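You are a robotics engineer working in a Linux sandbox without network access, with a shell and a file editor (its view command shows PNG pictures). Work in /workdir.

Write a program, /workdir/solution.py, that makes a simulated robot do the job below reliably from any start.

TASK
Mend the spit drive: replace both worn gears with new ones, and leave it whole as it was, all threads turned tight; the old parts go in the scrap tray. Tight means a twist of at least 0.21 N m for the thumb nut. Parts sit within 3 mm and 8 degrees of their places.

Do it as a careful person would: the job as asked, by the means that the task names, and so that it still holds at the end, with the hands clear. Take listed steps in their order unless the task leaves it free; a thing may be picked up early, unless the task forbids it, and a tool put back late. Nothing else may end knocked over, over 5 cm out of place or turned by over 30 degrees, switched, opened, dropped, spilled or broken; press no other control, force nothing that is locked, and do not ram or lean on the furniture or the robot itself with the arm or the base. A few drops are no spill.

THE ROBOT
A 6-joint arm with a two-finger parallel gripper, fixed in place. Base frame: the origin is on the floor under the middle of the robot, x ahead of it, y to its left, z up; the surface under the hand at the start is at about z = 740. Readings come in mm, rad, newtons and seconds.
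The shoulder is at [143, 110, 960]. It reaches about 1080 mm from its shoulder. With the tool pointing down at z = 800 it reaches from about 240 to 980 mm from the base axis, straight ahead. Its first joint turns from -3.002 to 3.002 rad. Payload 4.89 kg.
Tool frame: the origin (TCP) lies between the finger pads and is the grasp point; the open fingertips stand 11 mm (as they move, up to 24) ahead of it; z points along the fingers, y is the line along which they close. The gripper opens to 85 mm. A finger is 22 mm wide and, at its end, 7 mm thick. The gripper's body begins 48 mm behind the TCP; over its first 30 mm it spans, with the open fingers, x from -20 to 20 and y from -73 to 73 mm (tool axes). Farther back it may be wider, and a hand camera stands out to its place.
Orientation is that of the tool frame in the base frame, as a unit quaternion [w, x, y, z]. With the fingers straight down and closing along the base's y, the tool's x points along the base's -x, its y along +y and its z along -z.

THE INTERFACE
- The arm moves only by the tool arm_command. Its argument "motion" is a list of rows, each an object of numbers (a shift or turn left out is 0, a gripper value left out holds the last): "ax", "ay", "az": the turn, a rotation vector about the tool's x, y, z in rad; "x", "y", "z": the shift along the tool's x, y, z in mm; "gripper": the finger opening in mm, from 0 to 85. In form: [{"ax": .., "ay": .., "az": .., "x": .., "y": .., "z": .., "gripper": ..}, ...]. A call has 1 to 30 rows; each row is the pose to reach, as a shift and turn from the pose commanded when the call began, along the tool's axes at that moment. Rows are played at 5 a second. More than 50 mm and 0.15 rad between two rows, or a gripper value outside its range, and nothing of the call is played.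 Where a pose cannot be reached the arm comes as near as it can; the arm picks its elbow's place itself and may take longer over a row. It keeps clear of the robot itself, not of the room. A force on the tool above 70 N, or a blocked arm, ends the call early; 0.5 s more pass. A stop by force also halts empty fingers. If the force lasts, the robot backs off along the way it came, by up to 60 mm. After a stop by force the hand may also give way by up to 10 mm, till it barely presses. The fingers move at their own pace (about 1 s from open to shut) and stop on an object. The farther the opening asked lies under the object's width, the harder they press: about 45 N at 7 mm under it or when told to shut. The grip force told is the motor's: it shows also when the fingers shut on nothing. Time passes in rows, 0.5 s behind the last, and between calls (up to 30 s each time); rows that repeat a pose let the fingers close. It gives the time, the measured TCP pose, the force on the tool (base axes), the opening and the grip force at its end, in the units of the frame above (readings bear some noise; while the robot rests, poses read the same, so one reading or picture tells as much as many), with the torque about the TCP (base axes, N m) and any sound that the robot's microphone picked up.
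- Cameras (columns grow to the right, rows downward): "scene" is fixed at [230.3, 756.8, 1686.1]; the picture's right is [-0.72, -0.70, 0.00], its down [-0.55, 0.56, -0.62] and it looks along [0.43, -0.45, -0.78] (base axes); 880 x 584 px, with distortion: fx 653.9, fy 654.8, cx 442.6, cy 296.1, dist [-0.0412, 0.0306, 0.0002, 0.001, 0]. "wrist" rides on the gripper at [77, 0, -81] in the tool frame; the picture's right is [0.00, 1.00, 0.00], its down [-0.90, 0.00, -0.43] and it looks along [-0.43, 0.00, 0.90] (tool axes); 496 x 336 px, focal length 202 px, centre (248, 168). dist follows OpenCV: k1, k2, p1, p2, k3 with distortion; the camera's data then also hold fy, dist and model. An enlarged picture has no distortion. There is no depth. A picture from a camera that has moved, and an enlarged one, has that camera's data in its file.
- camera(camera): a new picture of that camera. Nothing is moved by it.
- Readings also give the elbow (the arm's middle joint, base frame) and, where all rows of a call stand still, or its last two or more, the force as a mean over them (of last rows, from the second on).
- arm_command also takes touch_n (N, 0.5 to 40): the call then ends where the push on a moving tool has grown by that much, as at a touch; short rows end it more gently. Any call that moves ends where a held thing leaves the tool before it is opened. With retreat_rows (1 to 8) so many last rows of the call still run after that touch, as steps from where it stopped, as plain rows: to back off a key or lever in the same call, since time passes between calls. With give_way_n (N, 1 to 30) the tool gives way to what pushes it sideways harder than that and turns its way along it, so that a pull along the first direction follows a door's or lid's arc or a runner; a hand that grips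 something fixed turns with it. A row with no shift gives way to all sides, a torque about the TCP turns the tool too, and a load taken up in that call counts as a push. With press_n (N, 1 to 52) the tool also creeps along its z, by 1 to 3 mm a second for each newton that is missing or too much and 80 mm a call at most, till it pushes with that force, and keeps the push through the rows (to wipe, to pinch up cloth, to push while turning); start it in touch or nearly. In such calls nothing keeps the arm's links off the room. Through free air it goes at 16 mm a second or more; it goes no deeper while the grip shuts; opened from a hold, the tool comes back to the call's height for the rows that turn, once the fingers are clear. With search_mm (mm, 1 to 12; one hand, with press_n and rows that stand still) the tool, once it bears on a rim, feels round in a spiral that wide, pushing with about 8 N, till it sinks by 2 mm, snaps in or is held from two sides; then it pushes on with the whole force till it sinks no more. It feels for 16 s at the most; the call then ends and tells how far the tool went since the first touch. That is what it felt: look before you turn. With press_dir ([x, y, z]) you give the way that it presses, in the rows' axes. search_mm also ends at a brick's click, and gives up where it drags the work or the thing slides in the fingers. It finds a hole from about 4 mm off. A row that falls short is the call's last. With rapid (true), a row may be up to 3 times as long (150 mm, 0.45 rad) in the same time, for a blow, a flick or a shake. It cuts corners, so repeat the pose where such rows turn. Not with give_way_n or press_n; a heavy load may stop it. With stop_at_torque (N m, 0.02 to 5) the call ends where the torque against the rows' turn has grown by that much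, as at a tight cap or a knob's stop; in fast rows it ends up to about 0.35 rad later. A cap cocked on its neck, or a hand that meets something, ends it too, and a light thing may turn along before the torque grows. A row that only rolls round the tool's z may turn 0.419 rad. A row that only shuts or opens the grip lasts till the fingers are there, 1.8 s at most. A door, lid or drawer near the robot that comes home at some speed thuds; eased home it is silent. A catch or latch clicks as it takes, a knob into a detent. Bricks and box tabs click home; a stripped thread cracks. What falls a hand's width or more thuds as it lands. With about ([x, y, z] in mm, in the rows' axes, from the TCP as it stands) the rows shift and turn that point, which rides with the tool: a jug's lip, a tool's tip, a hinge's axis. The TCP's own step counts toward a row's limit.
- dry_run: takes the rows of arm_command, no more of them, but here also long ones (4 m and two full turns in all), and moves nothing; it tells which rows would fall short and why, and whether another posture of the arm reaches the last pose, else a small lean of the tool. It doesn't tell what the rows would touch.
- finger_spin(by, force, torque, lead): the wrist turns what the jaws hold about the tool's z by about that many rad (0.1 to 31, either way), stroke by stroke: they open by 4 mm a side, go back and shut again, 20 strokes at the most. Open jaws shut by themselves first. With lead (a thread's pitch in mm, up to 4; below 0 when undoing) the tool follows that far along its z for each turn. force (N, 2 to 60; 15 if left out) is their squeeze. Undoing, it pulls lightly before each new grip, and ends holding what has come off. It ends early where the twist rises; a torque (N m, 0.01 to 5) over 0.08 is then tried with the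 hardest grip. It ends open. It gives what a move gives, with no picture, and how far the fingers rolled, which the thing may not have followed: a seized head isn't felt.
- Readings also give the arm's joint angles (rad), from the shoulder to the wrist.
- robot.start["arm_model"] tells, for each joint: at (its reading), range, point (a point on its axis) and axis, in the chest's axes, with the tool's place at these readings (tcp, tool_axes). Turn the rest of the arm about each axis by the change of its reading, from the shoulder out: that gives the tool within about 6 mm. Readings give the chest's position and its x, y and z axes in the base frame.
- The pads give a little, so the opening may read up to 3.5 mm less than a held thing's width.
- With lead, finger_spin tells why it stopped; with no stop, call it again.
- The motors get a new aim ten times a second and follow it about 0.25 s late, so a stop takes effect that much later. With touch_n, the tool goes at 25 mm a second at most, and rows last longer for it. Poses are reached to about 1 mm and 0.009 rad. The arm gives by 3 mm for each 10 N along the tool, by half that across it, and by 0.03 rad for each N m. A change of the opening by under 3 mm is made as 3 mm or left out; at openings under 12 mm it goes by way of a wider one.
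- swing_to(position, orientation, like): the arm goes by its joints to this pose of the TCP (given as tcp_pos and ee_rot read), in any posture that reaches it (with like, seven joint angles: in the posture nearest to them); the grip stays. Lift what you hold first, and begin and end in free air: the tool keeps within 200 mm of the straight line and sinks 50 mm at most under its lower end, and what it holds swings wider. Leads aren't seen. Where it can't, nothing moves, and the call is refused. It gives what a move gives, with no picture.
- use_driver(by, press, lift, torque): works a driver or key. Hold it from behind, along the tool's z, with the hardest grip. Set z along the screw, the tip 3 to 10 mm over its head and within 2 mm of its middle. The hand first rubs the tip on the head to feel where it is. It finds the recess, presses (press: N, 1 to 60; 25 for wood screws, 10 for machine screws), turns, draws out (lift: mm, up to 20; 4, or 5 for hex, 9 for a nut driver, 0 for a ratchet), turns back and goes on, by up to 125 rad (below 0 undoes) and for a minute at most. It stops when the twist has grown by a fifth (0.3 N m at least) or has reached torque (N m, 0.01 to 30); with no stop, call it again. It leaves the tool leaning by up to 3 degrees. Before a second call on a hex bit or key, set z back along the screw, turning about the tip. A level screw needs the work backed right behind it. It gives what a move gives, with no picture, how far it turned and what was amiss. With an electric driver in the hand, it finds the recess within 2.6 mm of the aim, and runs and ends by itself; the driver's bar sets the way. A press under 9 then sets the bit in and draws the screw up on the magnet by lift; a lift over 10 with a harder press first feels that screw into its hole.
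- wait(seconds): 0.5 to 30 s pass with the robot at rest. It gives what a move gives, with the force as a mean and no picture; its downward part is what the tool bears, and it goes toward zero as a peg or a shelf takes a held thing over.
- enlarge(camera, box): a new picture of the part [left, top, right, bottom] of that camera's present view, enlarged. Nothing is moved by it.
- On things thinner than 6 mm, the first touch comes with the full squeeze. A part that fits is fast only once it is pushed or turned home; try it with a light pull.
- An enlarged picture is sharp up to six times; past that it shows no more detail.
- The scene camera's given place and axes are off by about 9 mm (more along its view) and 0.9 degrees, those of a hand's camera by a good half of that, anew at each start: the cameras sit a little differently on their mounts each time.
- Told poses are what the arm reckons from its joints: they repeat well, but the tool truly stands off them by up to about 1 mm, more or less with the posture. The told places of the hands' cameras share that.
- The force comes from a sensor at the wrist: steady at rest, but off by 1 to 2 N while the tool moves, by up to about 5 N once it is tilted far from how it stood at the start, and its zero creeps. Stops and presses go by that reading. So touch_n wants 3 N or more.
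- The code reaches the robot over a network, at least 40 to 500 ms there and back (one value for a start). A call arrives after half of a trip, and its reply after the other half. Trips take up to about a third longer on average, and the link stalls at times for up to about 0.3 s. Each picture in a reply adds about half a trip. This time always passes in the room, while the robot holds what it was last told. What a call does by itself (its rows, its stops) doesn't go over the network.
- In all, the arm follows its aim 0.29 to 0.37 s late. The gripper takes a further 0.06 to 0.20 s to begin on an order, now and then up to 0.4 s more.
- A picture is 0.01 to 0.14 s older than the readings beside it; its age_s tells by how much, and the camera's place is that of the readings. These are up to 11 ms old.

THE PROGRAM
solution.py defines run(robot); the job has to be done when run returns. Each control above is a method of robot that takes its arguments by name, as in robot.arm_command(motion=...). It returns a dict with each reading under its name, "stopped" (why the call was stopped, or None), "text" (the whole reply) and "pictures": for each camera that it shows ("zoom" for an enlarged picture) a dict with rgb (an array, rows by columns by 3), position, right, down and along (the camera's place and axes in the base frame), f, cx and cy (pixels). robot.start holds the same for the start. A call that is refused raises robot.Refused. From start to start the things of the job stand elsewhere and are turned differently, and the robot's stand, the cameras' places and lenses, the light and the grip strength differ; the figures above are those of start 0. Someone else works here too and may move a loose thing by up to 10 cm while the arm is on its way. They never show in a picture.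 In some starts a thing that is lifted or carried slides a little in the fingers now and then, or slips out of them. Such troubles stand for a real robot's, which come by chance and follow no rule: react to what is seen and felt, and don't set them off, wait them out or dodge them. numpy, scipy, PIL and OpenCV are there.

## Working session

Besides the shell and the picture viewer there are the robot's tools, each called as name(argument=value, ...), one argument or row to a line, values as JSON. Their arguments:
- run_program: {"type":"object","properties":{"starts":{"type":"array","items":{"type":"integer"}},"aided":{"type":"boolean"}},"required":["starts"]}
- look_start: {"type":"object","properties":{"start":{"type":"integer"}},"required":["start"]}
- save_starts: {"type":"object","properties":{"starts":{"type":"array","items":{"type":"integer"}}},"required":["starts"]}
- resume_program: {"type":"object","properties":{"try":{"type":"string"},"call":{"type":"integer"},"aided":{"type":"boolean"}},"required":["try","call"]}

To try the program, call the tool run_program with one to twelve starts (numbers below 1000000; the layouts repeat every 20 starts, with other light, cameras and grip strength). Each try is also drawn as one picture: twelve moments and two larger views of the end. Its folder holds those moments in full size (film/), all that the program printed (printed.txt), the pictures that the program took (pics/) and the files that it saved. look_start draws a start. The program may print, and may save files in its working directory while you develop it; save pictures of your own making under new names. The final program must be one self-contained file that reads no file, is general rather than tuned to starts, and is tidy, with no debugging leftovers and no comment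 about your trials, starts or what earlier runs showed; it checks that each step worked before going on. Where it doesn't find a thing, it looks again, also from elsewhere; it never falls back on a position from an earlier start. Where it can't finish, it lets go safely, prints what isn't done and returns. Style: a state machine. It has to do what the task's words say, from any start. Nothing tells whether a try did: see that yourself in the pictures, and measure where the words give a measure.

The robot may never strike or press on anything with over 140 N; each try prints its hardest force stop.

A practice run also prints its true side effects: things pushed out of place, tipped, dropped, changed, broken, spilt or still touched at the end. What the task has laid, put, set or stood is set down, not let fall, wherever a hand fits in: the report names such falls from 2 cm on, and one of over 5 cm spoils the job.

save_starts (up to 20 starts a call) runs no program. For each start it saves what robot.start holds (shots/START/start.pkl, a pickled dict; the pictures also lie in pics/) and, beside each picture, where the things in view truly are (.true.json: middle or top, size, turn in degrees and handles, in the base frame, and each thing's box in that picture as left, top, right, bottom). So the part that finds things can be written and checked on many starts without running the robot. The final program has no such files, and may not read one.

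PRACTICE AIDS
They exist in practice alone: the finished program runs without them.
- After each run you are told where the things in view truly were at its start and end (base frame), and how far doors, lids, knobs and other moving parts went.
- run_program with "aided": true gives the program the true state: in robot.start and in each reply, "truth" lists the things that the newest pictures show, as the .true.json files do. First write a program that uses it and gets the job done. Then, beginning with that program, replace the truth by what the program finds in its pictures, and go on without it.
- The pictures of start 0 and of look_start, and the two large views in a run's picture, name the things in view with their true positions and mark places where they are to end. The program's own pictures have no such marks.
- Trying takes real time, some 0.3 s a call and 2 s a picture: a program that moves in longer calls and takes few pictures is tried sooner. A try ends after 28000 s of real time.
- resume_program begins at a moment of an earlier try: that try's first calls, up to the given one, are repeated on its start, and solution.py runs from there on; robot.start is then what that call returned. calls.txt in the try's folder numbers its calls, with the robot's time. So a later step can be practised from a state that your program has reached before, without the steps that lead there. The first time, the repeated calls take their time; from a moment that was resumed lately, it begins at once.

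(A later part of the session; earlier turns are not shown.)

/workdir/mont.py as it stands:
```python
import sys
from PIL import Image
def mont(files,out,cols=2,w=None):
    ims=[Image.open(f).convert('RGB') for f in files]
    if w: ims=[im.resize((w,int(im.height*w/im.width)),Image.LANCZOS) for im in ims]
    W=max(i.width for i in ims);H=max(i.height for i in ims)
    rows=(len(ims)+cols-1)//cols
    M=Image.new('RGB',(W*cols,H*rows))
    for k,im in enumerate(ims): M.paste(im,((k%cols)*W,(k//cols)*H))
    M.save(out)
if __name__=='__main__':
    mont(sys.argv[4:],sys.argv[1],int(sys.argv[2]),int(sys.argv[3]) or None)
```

```bash
cd /workdir; sed -n 330,660p src/e_job.py; cat hook.py build.py
```

```text
            poses = self.on_table(views, part.model, 3, 0.5, self.resting(part, part.pose), span)
            for rise in (8, 18, 28, 38, 48):
                seen = sightings(views[0], part.model, part.pose.level().at_height(self.table + rise), 70, 3, freedom=FREE)
                poses += [one.pose for one in seen if one.good(0.55)]
            for pose in poses:
                if all(apart(pose, twin.pose) > 15 for twin in twins):
                    part.pose = pose
                    return
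        raise Setback(f"the {part.name} is nowhere to be seen")

    def sight_tray(self):
        for height in (150, 280):
            over = self.tray.pose.at_height(self.table + height)
            self.travel(self.within_reach(hand_at(over.p, self.arm.facing)))
            poses = self.on_table([self.eyes.wrist()], TRAY, 4, 0.5, self.tray.pose, 170)
            if poses:
                carried = at(*poses[0].p, self.tray.pose.yaw + wrap(poses[0].yaw - self.tray.pose.yaw, 180))
                for gear in self.worn:
                    if gear is not self.held and self.in_tray(gear):
                        gear.pose = carried @ self.tray.pose.inverse() @ gear.pose
                self.tray.pose = carried
                return
        raise Setback("the tray does not show")

    def sight_held(self, part):
        """Measures how a part sits in the fingers."""
        model = part.model
        view = self.eyes.wrist((self.arm.tool @ part.grip)(model.middle), 1.15 * model.radius + 6)
        seen = sightings(view, model, view.tool @ part.grip, 4, 1, 3 if model is COVER else 15, FREE, keep=2)
        if not seen or not seen[0].good(0.5, 0.15):
            raise Setback(f"the {part.name} has shifted in the fingers")
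        part.grip = view.tool.inverse() @ seen[0].pose

    def confirm_seated(self, part):
        part.pose = part.seat
        if not (self.inspect(part, 6, (10, 10, 10, 5, 5, 30)) and self.seated(part)):
            raise Setback(f"the {part.name} does not sit in its place")

    def meshing_phase(self, pin):
        """The heading of an idler's teeth that suits both spit gears next to a pin; turns one if they differ."""
        along = self.drive.inverse()(pin.p)[0]
        for _ in range(3):
            self.travel(hand_at(pin.at_height(self.table + 110).p, self.arm.facing), 45)
            view, spits = self.eyes.wrist(pin.p, 52), []
            for x in sorted(SPITS, key=lambda x: abs(x - along))[:2]:
                seen = sightings(view, SPIT_GEAR, self.drive @ at(x, 0, GEAR_SEAT), 2, 1, keep=1)
                if not seen or not seen[0].good(0.5):
                    raise Setback("a spit gear does not show")
                spits.append(seen[0].pose)
            spits.sort(key=lambda spit: -abs(wrap(spit.yaw - self.drive.yaw, 22.5)))
            phases = [15 - wrap(spit.yaw - self.drive.yaw, 22.5) * 16 / 12 for spit in spits]
            mismatch = wrap(phases[0] - phases[1], 30)
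            if abs(mismatch) < 6:
                return self.drive.yaw + phases[1] + mismatch / 2
            self.turn_spit(spits[0], mismatch * 12 / 16)
        raise Setback("the spit gears' teeth do not line up")

    # ------------------------------------------------------------------ moving

    def travel(self, target, opening=None):
        """Takes the hand, and what it holds, to a pose by the lowest way that is clear."""
        arm, solids = self.arm, self.obstacles()
        points = hand_points(max(arm.width, opening or 0))
        if self.held:
            points = np.vstack([points, self.held.grip(self.held.model.surface)])
        need = min(10, clearance(arm.aim(points), solids) - 1, clearance(target(points), solids) - 1)

        def room(route):
            poses = [pose for leg in zip((arm.aim,) + route, route) for pose in arm.between(*leg, 25)]
            return min(clearance(np.vstack([pose(points) for pose in poses]), solids),
                       min(arm.spare_reach(pose) for pose in poses) + 8)

        heights = max(arm.aim.p[2], target.p[2]) + np.array([0, 20, 45, 80, 130])
        detour = hand_at(self.front((0, -120, 0)), arm.facing)
        routes = [(target,)] + [(arm.aim.at_height(z), target.at_height(z), target) for z in heights]
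        routes += [(arm.aim.at_height(z), detour.at_height(z), target.at_height(z), target) for z in heights]
        arm.move(*next((route for route in routes if room(route) >= need), None) or max(routes, key=room), opening=opening)
        if self.held:
            self.confirm_hold(self.held)

    def plan_grip(self, part, yaw=None):
        """The tool's pose for gripping a part: clear of its neighbours, leaning only to gain reach."""
        model, facing = part.model, self.arm.facing
        opening = model.width + PLAY

        def tool_at(yaw, lean):
            slant = np.sin(np.radians(lean))
            tips = part.pose @ at(*model.grip, yaw - part.pose.yaw) @ at(11 * slant, 0, 11 * slant)
            return tips @ hand_at((0, 0, 0), 0, lean) @ at(z=-fingertip(model.width))

        if not model.round:
            return tool_at(facing + wrap(part.pose.yaw + 90 - facing, 180), 0)
        if yaw is not None or self.over_drive(part):
            return tool_at(facing if yaw is None else yaw, 0)
        solids, points = self.obstacles(part), hand_points(opening)

        def cost(option):
            tools = [tool_at(*option).shifted(z=z) for z in (0, 20, HOVER)]
            room = clearance(np.vstack([tool(points) for tool in tools]), solids)
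            spare = min(self.arm.spare_reach(tool) for tool in tools)
            return 20 * max(0, 12 - room) + 30 * max(0, 10 - spare) + option[1] + abs(option[0] - facing) / 10

        if cost((facing, 0)) == 0:
            return tool_at(facing, 0)
        return tool_at(*min(itertools.product(facing + np.arange(-90, 91, 15), range(0, 43, 6)), key=cost))

    def grasp(self, part, yaw=None):
        tool = self.plan_grip(part, yaw)
        axis = part.pose.R[:, 2]
        self.arm.move(tool.shifted(*HOVER * axis), tool.shifted(*24 * axis), step=15)
        if self.arm.feel(tool, 6):
            raise Setback(f"the fingers met something over the {part.name}")
        self.arm.grip(0)
        part.grip = self.arm.aim.inverse() @ part.pose
        self.confirm_hold(part)

    def confirm_hold(self, part):
        self.held = part
        if abs(self.arm.width - part.model.width) > 3:
            raise Setback(f"the {part.name} is not in the fingers")

    def lift(self, part, height):
        part.off = True
        if self.arm.feel(self.arm.aim.shifted(z=height), 20):
            raise Setback(f"the {part.name} is caught")
        self.confirm_hold(part)

    def fetch(self, part):
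        """Picks up a located part with an upright grip; a far one is first set down nearer."""
        for _ in range(2):
            self.grasp(part)
            self.lift(part, 66 if self.over_drive(part) else 25)
            if (part.grip.inverse() @ DOWN).tilt < 3:
                return
            self.park(part)
            self.locate(part)
        raise Setback(f"the {part.name} cannot be gripped upright")

    def resting(self, part, pose):
        """How a part rests on the table at a pose's place and heading."""
        level = pose.level().at_height(self.table)
        return level @ at(z=3.3, roll=CRANK_REST) if part.model is CRANK else level

    def free_spot(self, part, grip, taken=()):
        """The nearest pose on bare table for a part held so, with room for the hand and to grip the others."""
        solids = self.obstacles(part) + self.blocked + list(taken)
        gears = [solid.placed(gear.pose) for gear in self.new if gear is not part for solid in GEAR_BULK]
        hand, model = hand_points(part.model.width + PLAY), part.model
        start, tool = self.front.inverse()(part.pose.p), part.pose @ grip.inverse()
        squared = self.arm.facing - hand_yaw(tool) if model.round else 0
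        places = itertools.product(range(-380, 381, 20), range(-330, -60, 20), (0, -25, 25, -55, 55))
        places = sorted(places, key=lambda place: np.hypot(*place[:2] - start[:2]) + 4 * abs(place[2]))
        for margin in (35, 15):
            for x, y, turn in places:
                pose = self.resting(part, at(*self.front((x, y, 0)), part.pose.yaw + squared + turn))
                if (clearance(pose(model.surface), solids) > margin and clearance(pose(model.surface), gears) > 1.5 * margin
                        and self.arm.spare_reach(hand_at(pose((*model.grip[:2], 100)), 0)) > 40
                        and clearance((pose @ grip.inverse())(hand), solids) > 10 and self.bare(pose, model)):
                    return pose
        raise Setback(f"there is no room to set the {part.name} down")

    def bare(self, pose, model):
        points = lifted(pose(np.vstack([model.surface, model.surround]))[:, :2], self.table)
        return np.max([view.has("wood", points) for view in self.views], axis=0).mean() > 0.97

    def park(self, part):
        """Sets the held part down on the table, keeping a place free for the cover."""
        part.pose, taken = self.arm.aim @ part.grip, []
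        if not self.cover.off:
            place = self.free_spot(self.cover, self.plan_grip(self.cover).inverse() @ self.cover.pose)
            taken = [solid.placed(place) for solid in COVER.solids]
        for _ in range(3):
            pose = self.free_spot(part, part.grip, taken)
            if self.set_down(part, pose):
                return
            self.blocked.append(prism(ring(20, 8), 0, 20).placed(pose))
        raise Setback(f"things are in the way of the {part.name}")

    def put_in_tray(self, gear):
        self.sight_tray()
        others = [other for other in self.worn if other is not gear and self.in_tray(other)]
        places = [self.tray.pose @ at(x, 0, TRAY_FLOOR) for x in (-27, 27)]
        place = max(places, key=lambda place: min((apart(place, other.pose) for other in others), default=-apart(place, self.drive)))
        if not self.set_down(gear, at(*place.p, (self.arm.aim @ gear.grip).yaw)):
            raise Setback("something is in the way in the tray")
        self.sight_tray()
        if not (self.inspect(gear) and self.in_tray(gear)):
            raise Setback("the worn gear does not lie in the tray")

    def set_down(self, part, pose):
        """Lowers the held part until it stands and lets go; tells whether the way down was free."""
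        tool = pose @ part.grip.inverse()
        self.travel(tool.shifted(z=40))
        self.arm.feel(tool.shifted(z=-8), 4, slow=13)
        if self.arm.tool.p[2] > tool.p[2] + 9:
            self.arm.move(tool.shifted(z=50))
            return False
        self.let_go(part)
        part.pose = pose
        return True

    def let_go(self, part):
        part.pose, self.held = self.arm.aim @ part.grip, None
        self.arm.grip(part.model.width + PLAY)
        self.arm.move(self.arm.aim.shifted(*HOVER * part.pose.R[:, 2]), step=15)

    def insert(self, part, goal, height, force, short=1.5):
        """Lowers the held part onto its pins from a height, trying about if it stops short of the goal."""
        def tool_for(pose):
            tool = pose @ part.grip.inverse()
            if not part.model.round:
                return tool
            off_square = wrap(hand_yaw(tool) - self.arm.facing)
            return pose @ at(yaw=wrap(off_square, part.model.period) - off_square) @ part.grip.inverse()

        self.travel(tool_for(goal).shifted(z=height + 8))
        self.sight_held(part)
        self.arm.move(tool_for(goal).shifted(z=height), tool_for(goal).shifted(z=26 if part is self.cover else 18), step=10)
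        for x, y, turn in ((0, 0, 0), (0, 0, 4), (0, 0, -4), (1.2, 0, 0), (-1.2, 0, 0), (0, 1.2, 0), (0, -1.2, 0)):
            if turn and part.model is not NEW_GEAR:
                continue
            tool = tool_for(goal) @ part.grip @ at(x, y, 0, turn) @ part.grip.inverse()
            if x or y or turn:
                self.arm.move(tool.at_height(self.arm.aim.p[2] + 4), step=5)
            self.arm.feel(tool.shifted(z=-1.2), force, slow=30, creep=2)
            self.confirm_hold(part)
            if self.arm.tool.p[2] < tool.p[2] + short:
                return
        self.arm.move(tool_for(goal).shifted(z=height + 8), step=10)
        raise Setback(f"the {part.name} does not go down to its place")

    def turn_spit(self, spit, angle):
        """Turns a spit gear anticlockwise by its shaft."""
        shaft = Part("spit gear", SPIT_GEAR, spit)
        self.grasp(shaft, self.arm.facing)
        self.held = None
        self.arm.roll(-angle, step=3)
        self.let_go(shaft)

    def nut_grip(self, nut, rise):
        """Where the TCP holds a nut that stands so far above its seat."""
        return nut.seat.p + (0, 0, rise + NUT.grip[2] + fingertip(NUT.width))

    def stroke_from(self, nut, yaw, rise):
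        self.arm.regrip(yaw, self.nut_grip(nut, rise)[2], NUT.width + 9)
        if abs(self.arm.width - NUT.width) > 3:
            raise Setback("the thumb nut is not in the fingers")

    def straddle(self, nut):
        """Brings the open fingers round a nut on its stud, centred on the stud."""
        tool = hand_at(self.nut_grip(nut, 3), hand_yaw(self.arm.aim))
        self.arm.grip(NUT.width + PLAY)
        self.arm.move(tool.at_height(max(self.arm.aim.p[2], tool.p[2])), step=15)
        if self.arm.feel(tool, 6):
            raise Setback("the fingers met something over the thumb nut")

    def unscrew(self, nut):
        """Turns a nut back stroke by stroke until a light pull lifts it; ends holding it."""
        self.straddle(nut)
        low, high = self.arm.turn_range()
        turns = 0
        while turns < 14:
            rise = min(turns * PITCH, THREAD_START - NUT_SEAT)
            self.stroke_from(nut, low, rise)
            self.arm.roll(low - high, (low - high) / 360 * PITCH - 0.3)
            turns += (high - low) / 360
            nut.grip = self.arm.aim.inverse() @ nut.seat.shifted(z=min(turns * PITCH, THREAD_START - NUT_SEAT))
            if turns > 5 and not self.arm.feel(self.arm.aim.shifted(z=5), 5, slow=5, creep=1):
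                return self.confirm_hold(nut)
        raise Setback("the thumb nut does not come off")

    def screw_on(self, nut):
        """Runs a nut down stroke by stroke, then tightens it."""
        self.straddle(nut)
        low, high = self.arm.turn_range()
        for stroke in range(22):
            self.stroke_from(nut, high, 2)
            step = 23 if (stroke + 1) * (high - low) < 5.7 * 360 else 12
            if self.arm.roll(high - low, (high - low) / 360 * PITCH + 0.7, step, stop_at_torque=0.12):
                continue
            self.stroke_from(nut, self.arm.facing + 30 + wrap(hand_yaw(self.arm.aim) - self.arm.facing - 30, 45), 1)
            tight = self.arm.tighten(TIGHT)
            self.arm.grip(NUT.width + PLAY)
            if tight:
                return self.arm.move(hand_at(self.nut_grip(nut, HOVER), hand_yaw(self.arm.aim)), step=15)
            self.straddle(nut)
        raise Setback("the thumb nut does not get tight")

    def press_home(self, crank):
        """Pushes on the crank's hub with shut fingers, harder each time, until it snaps in."""
        home = hand_at(crank.seat((0, 0, 18 + fingertip(0))), hand_yaw(self.plan_grip(crank)))
        self.arm.move(home.shifted(z=30), step=15)
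        self.arm.grip(0)
        self.arm.move(home.shifted(z=10), step=10)
        for depth in range(6, 27, 4):
            self.arm.follow(self.arm.between(self.arm.aim, home.shifted(z=-depth), 1.5))
            if "snap" in self.arm.text or self.arm.push > 48:
                break
        self.arm.move(home.shifted(z=35), step=10)
        self.arm.grip(CRANK.width + PLAY)

    # ------------------------------------------------------------------ getting out of trouble

    def recover(self):
        """Empties the hand safely and lifts it clear."""
        for _ in range(3):
            try:
                part = self.held
                if part and abs(self.arm.width - part.model.width) <= 3 and not self.arm.feel(self.arm.aim.shifted(z=20), 15):
                    self.park(part)
                elif part:
                    part.pose, part.lost, self.held = self.arm.aim @ part.grip, True, None
                self.arm.grip(max(self.arm.width + 10, 30) if self.arm.width < 70 else 85)
                self.arm.move(self.arm.aim.at_height(max(self.arm.aim.p[2], self.table + 130)), step=15)
                return
            except (Setback, self.robot.Refused):
                continue

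    def stand_back(self):
        if self.front:
            try:
                self.travel(self.within_reach(hand_at(self.front((0, -200, 260)), self.arm.facing)))
            except (Setback, self.robot.Refused) as why:
                print(f"Could not stand back: {why}")


def run(robot):
    Job(robot).run()


# ======================= development logging =======================
def _install():
    import time, traceback, builtins, pickle
    np.set_printoptions(precision=1, suppress=True, linewidth=200)
    G = globals()
    f = open("log.txt", "w")
    S = {"clock": 0, "truth": [], "job": None, "n": 0, "depth": 0}
    def log(*a): builtins.print("%6.1f #%d" % (S["clock"], S["n"]), *a, file=f, flush=True)
    G["log"] = log; G["_S"] = S
    def say(*a): log("PRINT", *a); builtins.print("%.0f" % S["clock"], *a)
    G["print"] = say
    def fmt(P):
        if P is None: return "None"
        j = S["job"]; L = j.drive.inverse() @ P if j and j.drive else P
        return "%s y%.1f t%.1f" % (L.p, L.yaw, L.tilt)
    G["fmt"] = fmt
    class Spy:
        def __init__(s, r): s.r = r; s.start = r.start; s.Refused = r.Refused
        def __getattr__(s, name):
            def call(**k):
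                r = getattr(s.r, name)(**k); S["n"] += 1
                S["clock"] = r.get("clock", S["clock"])
                if r.get("truth"): S["truth"] = r["truth"]
                if "tcp_pos" in r:
                    extra = [l[:110] for l in r["text"].split("\n") if not l.startswith(("clock", "tcp_pos", "ee_rot", "wrist_force", "moment", "grip_", "joint", "elbow", "chest", "mean", "stops so"))]
                    j = S["job"]; P = Pose(r["tcp_pos"], Rotation.from_quat(np.roll(r["ee_rot"], -1)).as_matrix())
                    if name != "camera":
                        log("   .", name[:6], len(k.get("motion", [])), {a: b for a, b in k.items() if a != "motion"} or "", fmt(P @ DOWN), "F", r["wrist_force"], "Mz", r["moment"][2], "w", r["grip_width"], extra or "")
                return r
            return call
    def dump(j, name):
        strip = lambda o, *ks: {k: v for k, v in vars(o).items() if k not in ks}
        flat = lambda x: {"__": type(x).__name__, **{k: flat(v) for k, v in vars(x).items() if k != "model"}} if isinstance(x, (Pose, Part)) else [flat(v) for v in x] if isinstance(x, list) else {k: flat(v) for k, v in x.items()} if isinstance(x, dict) else x
        pickle.dump(flat({"state": name, "job": strip(j, "robot", "arm", "eyes", "views", "blocked"), "arm": strip(j.arm, "robot"), "eyes": strip(j.eyes, "robot", "arm")}), open("state_%03d.pkl" % S["n"], "wb"))
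    def wrapm(cls, name, show=None):
        old = getattr(cls, name)
        def new(self, *a, **k):
            d = [x.name if isinstance(x, Part) else fmt(x) if isinstance(x, Pose) else x for x in a if not isinstance(x, (list, View, Model))]
            t = time.process_time()
            if not show: log(name.upper(), *d)
            if name.upper() in State.__members__: dump(self, name)
            r = old(self, *a, **k)
            if show: log(name.upper(), *d, "->", show(self, a, r), "cpu %.1f" % (time.process_time() - t))
            return r
        setattr(cls, name, new)
    names = {"new gear": "idler gear", "cover": "drive cover", "crank": "hand crank"}
    def true(part, P):
        c = [t for t in S["truth"] if t["name"] == names.get(part.name, part.name) and "centre" in t]
        if not c: return ""
        t = min(c, key=lambda t: np.linalg.norm(np.array(t["centre"][:2]) - P.p[:2]))
        return "| true " + fmt(at(*t["centre"][:2], t["foot_top_z"][0], t["yaw"])) + " tilt %s" % t["tilt"]
    for n in [s.name.lower() for s in State if s is not State.DONE] + "hunt park insert unscrew screw_on press_home recover turn_spit grasp".split():
        if hasattr(Job, n): wrapm(Job, n)
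    wrapm(Job, "inspect", lambda j, a, r: "%s %s %s" % (r, fmt(a[0].pose), true(a[0], a[0].pose)))
    wrapm(Job, "sight_held", lambda j, a, r: "%s rel %s %s" % (fmt(j.arm.tool @ a[0].grip), a[0].grip.p, true(a[0], j.arm.tool @ a[0].grip)))
    wrapm(Job, "meshing_phase", lambda j, a, r: r - j.drive.yaw)
    wrapm(Job, "free_spot", lambda j, a, r: fmt(r))
    wrapm(Job, "sight_leaflet", lambda j, a, r: fmt(r))
    wrapm(Job, "sight_tray", lambda j, a, r: fmt(j.tray.pose))
    wrapm(Job, "on_table", lambda j, a, r: [fmt(p) for p in r])
    wrapm(Job, "align_scene", lambda j, a, r: "drive %s %.2f table %.2f mount %s slack %s" % (j.drive.p, j.drive.yaw, j.table, j.eyes.mounts["wrist"].p, j.eyes.slack))
    olds = G["sightings"]
    def sight(view, model, around, span, *a, **k):
        r = olds(view, model, around, span, *a, **k)
        if span < 25: log("      fits", [(round(float(s.fit), 2), round(float(s.shown), 2)) for s in r])
        return r
    G["sightings"] = sight
    return Spy, S, log


def run(robot):
    import traceback, pickle
    Spy, S, log = _install()
    job = S["job"] = Job(Spy(robot))
    try:
        job.run()
        if "extra" in globals(): extra(job)
    except Exception:
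        print(traceback.format_exc()[-900:])
import sys,glob
src=''.join(open(f).read() for f in sorted(glob.glob('/workdir/src/[a-e]_*.py')))
open('/workdir/main.py','w').write(src)
if len(sys.argv)>1:
    extra=''.join(open(f).read() for f in sys.argv[1:] if f!='final')
    open('/workdir/solution.py','w').write(src+extra)
```

```bash
cd /workdir; grep -n "PRINT" runs/018_start{1,2,3,6,9,12,13,15,7}/log.txt | cut -c1-170 | head -80
```

```text
runs/018_start1/log.txt:277: 477.6 #206 PRINT Setback while trying to tighten the thumb nuts: the thumb nut does not go down to its place
runs/018_start1/log.txt:335: 604.1 #253 PRINT Setback while trying to tighten the thumb nuts: the thumb nut does not sit in its place
runs/018_start1/log.txt:355: 636.0 #267 PRINT Setback while trying to tighten the thumb nuts: the thumb nut does not sit in its place
runs/018_start1/log.txt:459: 828.5 #347 PRINT The spit drive is mended.
runs/018_start2/log.txt:282: 531.9 #213 PRINT Setback while trying to tighten the thumb nuts: the thumb nut does not sit in its place
runs/018_start2/log.txt:302: 564.9 #227 PRINT Setback while trying to tighten the thumb nuts: the thumb nut does not sit in its place
runs/018_start2/log.txt:322: 600.2 #241 PRINT Setback while trying to tighten the thumb nuts: the thumb nut does not sit in its place
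runs/018_start2/log.txt:342: 632.0 #255 PRINT Setback while trying to tighten the thumb nuts: the thumb nut does not sit in its place
runs/018_start2/log.txt:362: 666.6 #269 PRINT Setback while trying to tighten the thumb nuts: the thumb nut does not sit in its place
runs/018_start2/log.txt:463: 852.8 #346 PRINT The spit drive is mended.
runs/018_start3/log.txt:294: 595.2 #221 PRINT Setback while trying to tighten the thumb nuts: the thumb nut does not sit in its place
runs/018_start3/log.txt:314: 630.6 #235 PRINT Setback while trying to tighten the thumb nuts: the thumb nut does not sit in its place
runs/018_start3/log.txt:334: 666.0 #249 PRINT Setback while trying to tighten the thumb nuts: the thumb nut does not sit in its place
runs/018_start3/log.txt:354: 700.8 #263 PRINT Setback while trying to tighten the thumb nuts: the thumb nut does not sit in its place
runs/018_start3/log.txt:374: 737.2 #277 PRINT Setback while trying to tighten the thumb nuts: the thumb nut does not sit in its place
runs/018_start3/log.txt:394: 772.7 #291 PRINT Setback while trying to tighten the thumb nuts: the thumb nut does not sit in its place
runs/018_start3/log.txt:399: 779.2 #294 PRINT Not done: could not tighten the thumb nuts. Not in its final place: crank, thumb nut, thumb nut.
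runs/018_start6/log.txt:286: 591.0 #215 PRINT Setback while trying to tighten the thumb nuts: the thumb nut does not sit in its place
runs/018_start6/log.txt:387: 784.5 #292 PRINT The spit drive is mended.
runs/018_start9/log.txt:271: 488.2 #204 PRINT Setback while trying to tighten the thumb nuts: the thumb nut does not go down to its place
runs/018_start9/log.txt:306: 532.5 #230 PRINT Setback while trying to tighten the thumb nuts: the thumb nut does not go down to its place
runs/018_start9/log.txt:341: 577.5 #256 PRINT Setback while trying to tighten the thumb nuts: the thumb nut does not go down to its place
runs/018_start9/log.txt:376: 621.9 #282 PRINT Setback while trying to tighten the thumb nuts: the thumb nut does not go down to its place
runs/018_start9/log.txt:411: 666.2 #308 PRINT Setback while trying to tighten the thumb nuts: the thumb nut does not go down to its place
runs/018_start9/log.txt:446: 711.5 #334 PRINT Setback while trying to tighten the thumb nuts: the thumb nut does not go down to its place
runs/018_start9/log.txt:458: 726.9 #342 PRINT Not done: could not tighten the thumb nuts. Not in its final place: crank, thumb nut, thumb nut.
runs/018_start12/log.txt:280: 531.4 #211 PRINT Setback while trying to tighten the thumb nuts: the thumb nut does not sit in its place
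runs/018_start12/log.txt:382: 719.5 #289 PRINT The spit drive is mended.
runs/018_start13/log.txt:126: 324.7 #98 PRINT Setback while trying to lift the cover: the held part slipped out
runs/018_start13/log.txt:384: 834.9 #288 PRINT The spit drive is mended.
runs/018_start15/log.txt:44: 141.2 #29 PRINT Setback while trying to pull the crank: a pose was out of reach
runs/018_start15/log.txt:63: 150.5 #36 PRINT Setback while trying to pull the crank: the crank is not in the fingers
runs/018_start15/log.txt:198: 412.0 #138 PRINT Setback while trying to fit the new gears: the new gear is not in the fingers
runs/018_start15/log.txt:336: 625.1 #238 PRINT Setback while trying to tighten the thumb nuts: the thumb nut does not sit in its place
runs/018_start15/log.txt:356: 658.3 #252 PRINT Setback while trying to tighten the thumb nuts: the thumb nut does not sit in its place
runs/018_start15/log.txt:376: 690.6 #266 PRINT Setback while trying to tighten the thumb nuts: the thumb nut does not sit in its place
runs/018_start15/log.txt:396: 722.7 #280 PRINT Setback while trying to tighten the thumb nuts: the thumb nut does not sit in its place
runs/018_start15/log.txt:416: 756.4 #294 PRINT Setback while trying to tighten the thumb nuts: the thumb nut does not sit in its place
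runs/018_start15/log.txt:436: 788.5 #308 PRINT Setback while trying to tighten the thumb nuts: the thumb nut does not sit in its place
runs/018_start15/log.txt:441: 793.8 #311 PRINT Not done: could not tighten the thumb nuts. Not in its final place: crank, thumb nut, thumb nut.
runs/018_start7/log.txt:30:  75.8 #22 PRINT Setback while trying to pull the crank: the held part slipped out
runs/018_start7/log.txt:62: 274.0 #57 PRINT Setback while trying to pull the crank: the crank is nowhere to be seen
runs/018_start7/log.txt:90: 422.0 #86 PRINT Setback while trying to pull the crank: the crank is nowhere to be seen
runs/018_start7/log.txt:110: 528.9 #108 PRINT Setback while trying to pull the crank: the crank is nowhere to be seen
runs/018_start7/log.txt:161: 792.2 #156 PRINT Setback while trying to pull the crank: the crank does not stay in view
runs/018_start7/log.txt:209:1033.4 #202 PRINT Setback while trying to pull the crank: the crank is nowhere to be seen
runs/018_start7/log.txt:214:1058.8 #205 PRINT Not done: could not pull the crank. Not in its final place: crank, cover, thumb nut, thumb nut, worn gear, worn gear, new ge
```

```bash
cd /workdir; grep -n -B4 "PRINT.*does not sit" runs/018_start{1,2,3,6,12,15}/log.txt | grep -E "fits|INSPECT" | cut -c1-200 | head -60
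```

```text
runs/018_start1/log.txt-333- 604.1 #253       fits []
runs/018_start1/log.txt-334- 604.1 #253 INSPECT thumb nut 6 (10, 10, 10, 5, 5, 30) -> False [153.8   0.6  37. ] y0.1 t0.0 | true [153.7  -0.3  38.4] y-49.0 t0.4 tilt 0 cpu 0.1
runs/018_start1/log.txt-353- 636.0 #267       fits [(0.3, 0.84)]
runs/018_start1/log.txt-354- 636.0 #267 INSPECT thumb nut 6 (10, 10, 10, 5, 5, 30) -> False [153.8   0.6  37. ] y0.1 t0.0 | true [153.7  -0.3  38.4] y-53.0 t0.4 tilt 0 cpu 0.1
runs/018_start2/log.txt-280- 531.9 #213       fits []
runs/018_start2/log.txt-281- 531.9 #213 INSPECT thumb nut 6 (10, 10, 10, 5, 5, 30) -> False [153.8   0.3  37. ] y0.2 t0.0 | true [154.2   0.4  39.1] y-115.1 t0.5 tilt 0 cpu 0.1
runs/018_start2/log.txt-300- 564.9 #227       fits [(0.17, 0.84)]
runs/018_start2/log.txt-301- 564.9 #227 INSPECT thumb nut 6 (10, 10, 10, 5, 5, 30) -> False [153.8   0.3  37. ] y0.2 t0.0 | true [154.2   0.4  39.1] y-117.1 t0.5 tilt 0 cpu 0.1
runs/018_start2/log.txt-320- 600.2 #241       fits []
runs/018_start2/log.txt-321- 600.2 #241 INSPECT thumb nut 6 (10, 10, 10, 5, 5, 30) -> False [153.8   0.3  37. ] y0.2 t0.0 | true [154.2   0.4  39.1] y-121.1 t0.5 tilt 0 cpu 0.1
runs/018_start2/log.txt-340- 632.0 #255       fits []
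runs/018_start2/log.txt-341- 632.0 #255 INSPECT thumb nut 6 (10, 10, 10, 5, 5, 30) -> False [153.8   0.3  37. ] y0.2 t0.0 | true [154.2   0.4  39.1] y-121.1 t0.5 tilt 0 cpu 0.1
runs/018_start2/log.txt-360- 666.6 #269       fits []
runs/018_start2/log.txt-361- 666.6 #269 INSPECT thumb nut 6 (10, 10, 10, 5, 5, 30) -> False [153.8   0.3  37. ] y0.2 t0.0 | true [154.2   0.4  39.1] y-126.1 t0.5 tilt 0 cpu 0.1
runs/018_start3/log.txt-292- 595.2 #221       fits []
runs/018_start3/log.txt-293- 595.2 #221 INSPECT thumb nut 6 (10, 10, 10, 5, 5, 30) -> False [153.6   0.2  37. ] y-0.8 t0.0 | true [153.4   1.3  37.4] y-47.8 t0.7 tilt 0 cpu 0.1
runs/018_start3/log.txt-312- 630.6 #235       fits []
runs/018_start3/log.txt-313- 630.6 #235 INSPECT thumb nut 6 (10, 10, 10, 5, 5, 30) -> False [153.6   0.2  37. ] y-0.8 t0.0 | true [153.4   1.3  37.4] y-50.8 t0.7 tilt 0 cpu 0.1
runs/018_start3/log.txt-332- 666.0 #249       fits []
runs/018_start3/log.txt-333- 666.0 #249 INSPECT thumb nut 6 (10, 10, 10, 5, 5, 30) -> False [153.6   0.2  37. ] y-0.8 t0.0 | true [153.4   1.3  37.4] y-56.8 t0.7 tilt 0 cpu 0.1
runs/018_start3/log.txt-352- 700.8 #263       fits []
runs/018_start3/log.txt-353- 700.8 #263 INSPECT thumb nut 6 (10, 10, 10, 5, 5, 30) -> False [153.6   0.2  37. ] y-0.8 t0.0 | true [153.4   1.3  37.4] y-51.8 t0.7 tilt 0 cpu 0.1
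runs/018_start3/log.txt-372- 737.2 #277       fits []
runs/018_start3/log.txt-373- 737.2 #277 INSPECT thumb nut 6 (10, 10, 10, 5, 5, 30) -> False [153.6   0.2  37. ] y-0.8 t0.0 | true [153.4   1.3  37.4] y-56.8 t0.7 tilt 0 cpu 0.1
runs/018_start3/log.txt-392- 772.7 #291       fits [(0.09, 0.84)]
runs/018_start3/log.txt-393- 772.7 #291 INSPECT thumb nut 6 (10, 10, 10, 5, 5, 30) -> False [153.6   0.2  37. ] y-0.8 t0.0 | true [153.4   1.3  37.4] y-51.8 t0.7 tilt 0 cpu 0.1
runs/018_start6/log.txt-284- 591.0 #215       fits [(0.21, 0.83)]
runs/018_start6/log.txt-285- 591.0 #215 INSPECT thumb nut 6 (10, 10, 10, 5, 5, 30) -> False [154.1   0.4  37. ] y0.0 t0.0 | true [153.5  -0.4  39.2] y-55.1 t0.8 tilt 0 cpu 0.1
runs/018_start12/log.txt-278- 531.4 #211       fits [(0.12, 0.84)]
runs/018_start12/log.txt-279- 531.4 #211 INSPECT thumb nut 6 (10, 10, 10, 5, 5, 30) -> False [154.1  -0.3  37. ] y0.1 t0.0 | true [153.8  -0.4  37.5] y-51.9 t0.8 tilt 0 cpu 0.1
runs/018_start15/log.txt-334- 625.1 #238       fits []
runs/018_start15/log.txt-335- 625.1 #238 INSPECT thumb nut 6 (10, 10, 10, 5, 5, 30) -> False [154.1  -0.1  37. ] y-1.0 t0.0 | true [153.5   0.4  37.9] y-47.9 t0.7 tilt 0 cpu 0.1
runs/018_start15/log.txt-354- 658.3 #252       fits []
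runs/018_start15/log.txt-355- 658.3 #252 INSPECT thumb nut 6 (10, 10, 10, 5, 5, 30) -> False [154.1  -0.1  37. ] y-1.0 t0.0 | true [153.5   0.4  37.9] y-50.9 t0.7 tilt 0 cpu 0.1
runs/018_start15/log.txt-374- 690.6 #266       fits []
runs/018_start15/log.txt-375- 690.6 #266 INSPECT thumb nut 6 (10, 10, 10, 5, 5, 30) -> False [154.1  -0.1  37. ] y-1.0 t0.0 | true [153.5   0.4  37.9] y-56.9 t0.7 tilt 0 cpu 0.1
runs/018_start15/log.txt-394- 722.7 #280       fits []
runs/018_start15/log.txt-395- 722.7 #280 INSPECT thumb nut 6 (10, 10, 10, 5, 5, 30) -> False [154.1  -0.1  37. ] y-1.0 t0.0 | true [153.5   0.4  37.9] y-48.9 t0.7 tilt 0 cpu 0.1
runs/018_start15/log.txt-414- 756.4 #294       fits []
runs/018_start15/log.txt-415- 756.4 #294 INSPECT thumb nut 6 (10, 10, 10, 5, 5, 30) -> False [154.1  -0.1  37. ] y-1.0 t0.0 | true [153.5   0.4  37.9] y-53.9 t0.7 tilt 0 cpu 0.1
runs/018_start15/log.txt-434- 788.5 #308       fits [(0.11, 0.84)]
runs/018_start15/log.txt-435- 788.5 #308 INSPECT thumb nut 6 (10, 10, 10, 5, 5, 30) -> False [154.1  -0.1  37. ] y-1.0 t0.0 | true [153.5   0.4  37.9] y-62.9 t0.7 tilt 0 cpu 0.1
```

```bash
cd /workdir; sed -n 255,316p runs/018_start3/log.txt | cut -c1-230; ls runs/018_start3/pics | tail -20
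```

```text
 484.4 #187    . arm_co 5 {'touch_n': 6} [ 180.5 -169.2   27.5] y89.9 t0.7 F [0.4, -1.0, -0.5] Mz -0.01 w 43.7 
 485.9 #188    . arm_co 1  [ 180.5 -169.1   27.8] y89.9 t0.7 F [0.0, -0.8, 0.0] Mz -0.01 w 27.7 
 487.9 #189    . arm_co 5 {'touch_n': 20} [ 180.8 -168.9   52.2] y89.9 t0.7 F [0.3, -0.1, -0.7] Mz -0.01 w 27.7 
 487.9 #189 INSERT thumb nut [153.6   0.3  44. ] y-0.8 t0.0 28
 490.1 #190    . arm_co 6  [154.1   0.8 107.3] y81.1 t0.2 F [0.3, -0.4, -0.8] Mz -0.01 w 27.7 
 490.1 #191       fits [(0.94, 0.7), (0.92, 0.7)]
 490.1 #191 SIGHT_HELD thumb nut -> [154.   -0.1  80.8] y-120.4 t0.3 rel [ 1.  -0.  26.5] | true [153.7   0.8  81.5] y-30.8 t0.7 tilt 1 cpu 0.1
 492.4 #192    . arm_co 4  [153.4   1.4  88.7] y80.7 t0.4 F [-0.3, -0.7, -0.5] Mz -0.02 w 27.7 
 495.6 #193    . arm_co 11 {'touch_n': 8} [153.9   1.6  70.1] y80.6 t0.4 F [0.2, -1.2, 1.3] Mz 0.0 w 27.7 
 495.6 #193 SCREW_ON thumb nut
 497.0 #194    . arm_co 1  [154.    1.5  69. ] y80.6 t0.2 F [-0.2, -0.4, -0.3] Mz 0.0 w 42.9 
 498.3 #195    . arm_co 2  [153.8   0.2  69.4] y80.6 t0.5 F [-0.1, -0.3, -0.5] Mz 0.0 w 42.9 
 499.5 #196    . arm_co 1 {'touch_n': 6} [153.6   0.2  67.1] y80.6 t0.5 F [0.4, -0.7, -0.5] Mz 0.0 w 42.9 
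 503.2 #197    . arm_co 9  [153.5   0.5  66.3] y-157.4 t0.7 F [1.8, 0.6, 0.1] Mz 0.02 w 29.6 
 506.5 #198    . arm_co 10 {'stop_at_torque': 0.12} [154.5   0.4  65.6] y-22.6 t0.9 F [-0.9, -4.8, 2.5] Mz 0.03 w 29.6 
 511.5 #199    . arm_co 13  [153.7   0.9  65.6] y-157.2 t0.8 F [0.0, -0.6, -0.1] Mz 0.02 w 29.3 
 514.5 #200    . arm_co 10 {'stop_at_torque': 0.12} [154.2   0.7  64.8] y-22.5 t1.0 F [0.1, -0.3, -0.5] Mz 0.02 w 29.3 
 519.1 #201    . arm_co 13  [154.    1.   65.8] y-157.4 t0.7 F [-0.2, 0.0, -0.8] Mz 0.03 w 29.3 
 522.1 #202    . arm_co 10 {'stop_at_torque': 0.12} [153.8   0.9  64.9] y-22.6 t0.8 F [-0.3, -0.9, 1.8] Mz 0.04 w 29.3 
 526.7 #203    . arm_co 13  [154.1   0.8  65.7] y-157.4 t0.9 F [0.3, -0.1, -0.4] Mz -0.01 w 29.3 
 530.5 #204    . arm_co 10 {'stop_at_torque': 0.12} [153.8   0.8  65.1] y-22.6 t0.8 F [-0.4, -0.7, 2.1] Mz 0.03 w 29.3 
 535.2 #205    . arm_co 13  [153.5   0.7  65.7] y-157.2 t0.9 F [-0.9, -0.9, -1.2] Mz 0.02 w 29.3 
 538.3 #206    . arm_co 10 {'stop_at_torque': 0.12} [154.    0.7  64.8] y-22.6 t0.7 F [0.8, -0.5, -0.4] Mz 0.01 w 29.3 
 543.1 #207    . arm_co 13  [153.8   0.7  66.4] y-157.2 t0.6 F [0.2, -0.7, -0.5] Mz 0.0 w 29.3 
 546.0 #208    . arm_co 10 {'stop_at_torque': 0.12} [154.5   0.7  65.3] y-22.5 t0.9 F [0.2, -0.7, 2.3] Mz 0.04 w 29.3 
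 550.5 #209    . arm_co 13  [153.5   0.7  66.2] y-157.4 t1.0 F [0.4, -0.1, -0.1] Mz 0.03 w 29.3 
 553.4 #210    . arm_co 10 {'stop_at_torque': 0.12} [154.3   0.6  65.1] y-22.6 t0.6 F [1.9, -2.7, 1.4] Mz 0.01 w 29.3 
 557.9 #211    . arm_co 13  [153.5   0.5  66.3] y-157.5 t1.0 F [-0.2, -0.3, -0.4] Mz 0.02 w 29.3 
 560.9 #212    . arm_co 10 {'stop_at_torque': 0.12} [154.    0.7  65.4] y-22.6 t0.7 F [0.2, -1.0, 2.4] Mz 0.02 w 29.3 
 565.6 #213    . arm_co 13  [153.4   0.8  66.4] y-157.2 t0.9 F [0.8, 0.2, 0.0] Mz 0.03 w 29.3 
 568.5 #214    . arm_co 10 {'stop_at_torque': 0.12} [154.1   0.6  65.3] y-22.6 t0.7 F [0.7, -1.8, 2.3] Mz 0.02 w 29.3 
 573.3 #215    . arm_co 13  [154.1   0.8  66.3] y-157.2 t0.9 F [-0.1, -1.3, -0.2] Mz 0.02 w 29.3 
 576.8 #216    . arm_co 19 {'stop_at_torque': 0.12} [153.7   0.3  66. ] y68.9 t0.7 F [-1.4, -0.9, 1.0] Mz -0.32 w 27.7 ['stopped in row 13: the torque grew by the amount asked; the commanded pose is now the measured one']
 579.7 #217    . arm_co 5  [154.1   0.7  64.7] y114.6 t0.7 F [1.7, -1.2, -0.1] Mz -0.12 w 27.7 
 592.3 #218    . finger 0 {'by': 1.2, 'force': 25, 'torque': 0.45, 'lead': 1.15} [154.    0.7  64.7] y110.5 t0.7 F [0.3, -0.1, -0.5] Mz 0.0 w 42.2 ['fingers rolled: 0.0', 'strokes: 2', 'stopped: the twist at the wrist rose to the 
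 593.5 #219    . arm_co 1  [154.    0.7  64.7] y110.5 t0.7 F [-0.3, 0.1, -0.6] Mz 0.0 w 42.2 
 595.2 #220    . arm_co 4  [154.4   1.1 109.1] y110.5 t0.7 F [0.0, -0.5, -0.5] Mz -0.02 w 42.2 
 595.2 #221       fits []
 595.2 #221 INSPECT thumb nut 6 (10, 10, 10, 5, 5, 30) -> False [153.6   0.2  37. ] y-0.8 t0.0 | true [153.4   1.3  37.4] y-47.8 t0.7 tilt 0 cpu 0.1
 595.2 #221 PRINT Setback while trying to tighten the thumb nuts: the thumb nut does not sit in its place
 595.2 #221 RECOVER
 597.3 #222    . arm_co 1  [154.4   1.2 109. ] y110.5 t0.7 F [0.3, -0.4, -0.3] Mz -0.02 w 52.1 
 598.9 #223    . arm_co 3  [154.5   1.1 128.9] y110.5 t0.7 F [0.4, -0.3, -0.7] Mz -0.01 w 52.1 
 598.9 #223 FIT_NUT
 600.7 #224    . arm_co 4  [153.3   0.1 109.2] y89.9 t0.1 F [0.6, 0.0, -0.6] Mz 0.0 w 42.9 
 600.7 #225       fits [(0.97, 0.82), (0.13, 0.82)]
 600.7 #225 INSPECT thumb nut -> True [153.9   0.1  37. ] y12.0 t0.2 | true [153.4   1.3  37.4] y-47.8 t0.7 tilt 0 cpu 0.1
 600.7 #225 SCREW_ON thumb nut
 602.5 #226    . arm_co 1  [153.4   0.1 109.2] y90.0 t0.1 F [0.2, 0.2, -0.7] Mz 0.0 w 42.9 
 603.9 #227    . arm_co 2  [154.3   1.1 108.9] y90.0 t0.8 F [0.4, -0.8, -0.5] Mz -0.01 w 42.9 
 606.7 #228    . arm_co 9 {'touch_n': 6} [154.1   1.   66.3] y90.0 t0.8 F [0.0, -0.2, -0.5] Mz -0.01 w 42.9 
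 610.2 #229    . arm_co 8  [153.9   1.   65.4] y-157.4 t0.9 F [1.0, 0.3, 0.7] Mz -0.17 w 28.1 
 611.3 #230    . arm_co 10 {'stop_at_torque': 0.12} [154.1   1.1  65.4] y-159.9 t0.9 F [2.1, -0.6, -0.4] Mz -0.49 w 28.1 ['stopped in row 2: the torque grew by the amount asked; the commanded pose is now the measured one']
 615.0 #231    . arm_co 7  [154.    0.6  64.5] y111.2 t0.8 F [1.0, -1.1, -0.5] Mz -0.19 w 28.1 
 627.6 #232    . finger 0 {'by': 1.2, 'force': 25, 'torque': 0.45, 'lead': 1.15} [154.1   0.9  64.5] y107.7 t1.5 F [0.0, -0.4, -0.1] Mz -0.02 w 42.2 ['fingers rolled: 0.0', 'strokes: 2', 'stopped: the twist at the wrist rose to th
 628.9 #233    . arm_co 1  [154.1   0.9  64.5] y107.7 t1.5 F [-0.3, -0.3, -0.2] Mz -0.01 w 42.2 
 630.6 #234    . arm_co 4  [154.1   1.3 109.2] y107.6 t0.7 F [0.4, -0.5, -0.2] Mz -0.02 w 42.2 
 630.6 #235       fits []
 630.6 #235 INSPECT thumb nut 6 (10, 10, 10, 5, 5, 30) -> False [153.6   0.2  37. ] y-0.8 t0.0 | true [153.4   1.3  37.4] y-50.8 t0.7 tilt 0 cpu 0.1
 630.6 #235 PRINT Setback while trying to tighten the thumb nuts: the thumb nut does not sit in its place
 630.6 #235 RECOVER
 632.8 #236    . arm_co 1  [154.1   1.3 108.9] y107.6 t0.7 F [0.4, -0.3, -0.6] Mz -0.01 w 52.1 
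265_zoom.json
265_zoom.png
276_zoom.json
276_zoom.png
281_zoom.json
281_zoom.png
291_zoom.json
291_zoom.png
296_zoom.json
296_zoom.png
306_zoom.json
306_zoom.png
311_zoom.json
311_zoom.png
321_zoom.json
321_zoom.png
325_zoom.json
325_zoom.png
336_zoom.json
336_zoom.png
```

```bash
cd /workdir; sed -n 232,272p runs/018_start9/log.txt | cut -c1-250; cat rp.py
```

```text
 434.3 #174 GRASP cover
 436.5 #175    . arm_co 5  [ 239.7 -168.9   56.6] y89.8 t0.5 F [0.1, 0.4, -0.5] Mz 0.01 w 23.6 
 438.4 #176    . arm_co 5 {'touch_n': 6} [ 240.  -169.1   33.1] y89.8 t0.5 F [0.8, 0.2, -0.7] Mz 0.0 w 23.6 
 440.0 #177    . arm_co 1  [ 239.9 -169.2   33.2] y89.8 t0.5 F [-0.7, -0.2, 0.6] Mz 0.04 w 9.9 
 441.8 #178    . arm_co 5 {'touch_n': 20} [ 240.5 -168.6   57.6] y89.8 t0.6 F [0.2, 1.0, -4.1] Mz -0.02 w 9.9 
 441.8 #178 INSERT cover [ 0.  0. 34.] y-0.0 t0.0 40
 445.3 #179    . arm_co 13  [ 20.7   0.4 112. ] y89.8 t0.2 F [0.4, 0.6, -2.6] Mz -0.03 w 9.9 
 445.3 #180       fits [(0.7, 0.76), (0.48, 0.76)]
 445.3 #180 SIGHT_HELD cover -> [-0.5 -0.5 82.4] y-0.2 t0.1 rel [ 0.9 21.2 29.6] | true [ 0.1  0.4 82.2] y-0.1 t0.7 tilt 0 cpu 0.1
 447.5 #181    . arm_co 5  [21.2  0.8 89.7] y89.8 t0.2 F [0.1, -0.7, -3.0] Mz 0.01 w 9.9 
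 451.4 #182    . arm_co 15 {'touch_n': 12} [21.2  0.8 64.2] y90.3 t0.2 F [-0.5, -0.8, 2.1] Mz -0.12 w 9.9 
 453.0 #183    . arm_co 1  [21.3  0.5 64.2] y90.3 t0.2 F [0.3, 0.0, -0.8] Mz 0.01 w 24.5 
 454.7 #184    . arm_co 4  [ 20.8   1.  107.8] y90.4 t0.2 F [0.0, 0.1, -0.5] Mz -0.03 w 24.5 
 454.7 #185       fits [(0.74, 0.97)]
 454.7 #185 INSPECT cover 6 (10, 10, 10, 5, 5, 30) -> True [-0.2 -0.4 34.5] y0.1 t0.5 | true [ 0.5  0.  35.2] y-0.1 t0.7 tilt 0 cpu 0.1
 454.7 #185 FIT_NUT
 456.9 #186    . arm_co 5  [ -80.5 -109.9   72.1] y90.3 t0.2 F [0.6, 0.3, -1.1] Mz -0.01 w 43.1 
 456.9 #187       fits [(0.98, 0.83), (0.23, 0.82)]
 456.9 #187 INSPECT thumb nut -> True [ -79.8 -108.8    0.4] y-111.7 t0.7 | true [ -79.5 -108.2    1.7] y-22.1 t0.7 tilt 0 cpu 0.1
 456.9 #187 GRASP thumb nut
 459.2 #188    . arm_co 5  [ -79.6 -108.2   51.3] y89.8 t0.8 F [0.5, -0.7, -0.8] Mz 0.01 w 43.1 
 461.0 #189    . arm_co 5 {'touch_n': 6} [ -79.7 -108.1   27.5] y89.8 t0.8 F [0.0, -0.1, 0.2] Mz 0.0 w 43.1 
 462.7 #190    . arm_co 1  [ -79.7 -108.1   27.7] y89.8 t0.7 F [-0.1, 0.2, 0.3] Mz 0.0 w 27.6 
 464.5 #191    . arm_co 5 {'touch_n': 20} [ -79.7 -108.4   52.6] y89.8 t0.8 F [0.9, -0.4, -1.3] Mz -0.01 w 27.6 
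 464.5 #191 INSERT thumb nut [153.8   0.8  44. ] y-0.2 t0.0 28
 468.0 #192    . arm_co 13  [153.7   1.1 106.9] y81.3 t0.1 F [-0.2, 0.6, -1.0] Mz -0.01 w 27.6 
 468.0 #193       fits [(0.89, 0.7), (0.43, 0.74)]
 468.0 #193 SIGHT_HELD thumb nut -> [153.7   0.8  79.7] y-120.4 t0.1 rel [ 0.2 -0.  27.2] | true [154.2   1.2  80.3] y-30.1 t0.7 tilt 0 cpu 0.1
 470.0 #194    . arm_co 4  [153.2   1.6  89. ] y81.3 t0.1 F [0.4, 0.5, -0.7] Mz 0.0 w 27.6 
 472.4 #195    . arm_co 11 {'touch_n': 8} [153.4   1.6  82.4] y81.3 t0.1 F [0.3, 0.3, -0.3] Mz 0.01 w 27.6 ['stopped in row 8: the force on the tool changed by as much as was asked; the commanded pose now lies on the ro']
 473.6 #196    . arm_co 2  [152.9   0.1  86.4] y81.3 t0.1 F [0.2, 0.0, -1.0] Mz -0.01 w 27.6 
 475.8 #197    . arm_co 10 {'touch_n': 8} [153.3   0.3  81.8] y81.3 t0.1 F [0.0, -0.6, -0.6] Mz -0.02 w 27.6 ['stopped in row 7: the force on the tool changed by as much as was asked; the commanded pose now lies on the ro']
 477.0 #198    . arm_co 2  [154.6   2.4  86. ] y81.3 t0.1 F [-0.4, 0.4, -0.4] Mz -0.02 w 27.6 
 479.0 #199    . arm_co 9 {'touch_n': 8} [154.6   2.8  82.5] y81.8 t0.4 F [0.0, 0.3, 0.2] Mz 0.0 w 27.6 ['stopped in row 6: the force on the tool changed by as much as was asked; the commanded pose now lies on the ro']
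 480.2 #200    . arm_co 2  [154.6   0.6  86.4] y81.8 t0.4 F [0.0, 0.6, -0.5] Mz -0.02 w 27.6 
 483.2 #201    . arm_co 10 {'touch_n': 8} [154.3   0.2  72.7] y81.8 t0.3 F [0.5, 0.1, 0.1] Mz -0.04 w 27.6 ['stopped in row 10: the force on the tool changed by as much as was asked; the commanded pose now lies on the r']
 484.4 #202    . arm_co 2  [153.8   0.9  75.9] y81.8 t0.3 F [-4.4, -1.9, -2.1] Mz -0.02 w 27.6 
 486.4 #203    . arm_co 5 {'touch_n': 8} [153.9   0.9  73. ] y81.3 t0.6 F [-3.8, -2.4, -0.6] Mz -0.01 w 27.6 ['stopped in row 5: the force on the tool changed by as much as was asked; the commanded pose now lies on the ro']
 488.2 #204    . arm_co 5  [153.    2.  107.2] y81.3 t0.2 F [0.1, -0.1, -1.2] Mz -0.03 w 27.6 
 488.2 #204 PRINT Setback while trying to tighten the thumb nuts: the thumb nut does not go down to its place
 488.2 #204 RECOVER
from main import *
import json,glob
from PIL import Image
from ortho import draw
np.set_printoptions(precision=1,suppress=True,linewidth=200)
def pic(path):
    p=json.load(open(path+'.json')); p['rgb']=np.array(Image.open(path+'.png').convert('RGB')); return p
def wview(path,width=85,mount=Pose(),wood=None):
    p=pic(path); tool=told_pose(p)@CAMERA_SEAT.inverse()
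    v=View(p,mount,wood,finger_solids(tool,width)); v.tool=tool; v.rgb=p['rgb']; return v
def sview(path,mount=Pose(),wood=None):
    p=pic(path); v=View(p,mount,wood); v.rgb=p['rgb']; return v
def pf(P): return '%s y%.1f t%.1f'%(P.p,P.yaw,P.tilt)
```

```bash
cd /workdir; ls runs/018_start3/pics | grep png | tr '\n' ' '; python3 mont.py m.png 3 496 runs/018_start3/pics/221_zoom.png runs/018_start3/pics/225_zoom.png runs/018_start3/pics/235_zoom.png runs/018_start9/pics/193_zoom.png runs/018_start3/pics/191_zoom.png runs/018_start9/pics/187_zoom.png || echo fail
```

```text
000_scene.png 000_wrist.png 001_scene.png 004_wrist.png 006_wrist.png 007_scene.png 009_zoom.png 013_zoom.png 016_zoom.png 023_zoom.png 036_zoom.png 080_zoom.png 120_wrist.png 131_zoom.png 138_wrist.png 144_wrist.png 145_zoom.png 148_zoom.png 150_zoom.png 156_zoom.png 162_zoom.png 164_zoom.png 170_wrist.png 177_wrist.png 178_zoom.png 180_zoom.png 182_zoom.png 193_zoom.png 200_zoom.png 205_zoom.png 207_wrist.png 214_wrist.png 219_wrist.png 221_zoom.png 228_zoom.png 261_zoom.png 265_zoom.png 276_zoom.png 281_zoom.png 291_zoom.png 296_zoom.png 306_zoom.png 311_zoom.png 321_zoom.png 325_zoom.png 336_zoom.png failTraceback (most recent call last):
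  File "/workdir/mont.py", line 12, in <module>
    mont(sys.argv[4:],sys.argv[1],int(sys.argv[2]),int(sys.argv[3]) or None)
    ~~~~^^^^^^^^^^^^^^^^^^^^^^^^^^^^^^^^^^^^^^^^^^^^^^^^^^^^^^^^^^^^^^^^^^^^
  File "/workdir/mont.py", line 4, in mont
    ims=[Image.open(f).convert('RGB') for f in files]
         ~~~~~~~~~~^^^
    fp = builtins.open(filename, "rb")
FileNotFoundError: [Errno 2] No such file or directory: 'runs/018_start3/pics/225_zoom.png'
```

```bash
cd /workdir; python3 mont.py m.png 3 496 runs/018_start3/pics/{228,261,265,276,281,291}_zoom.png && echo ok
```

```text
ok
```

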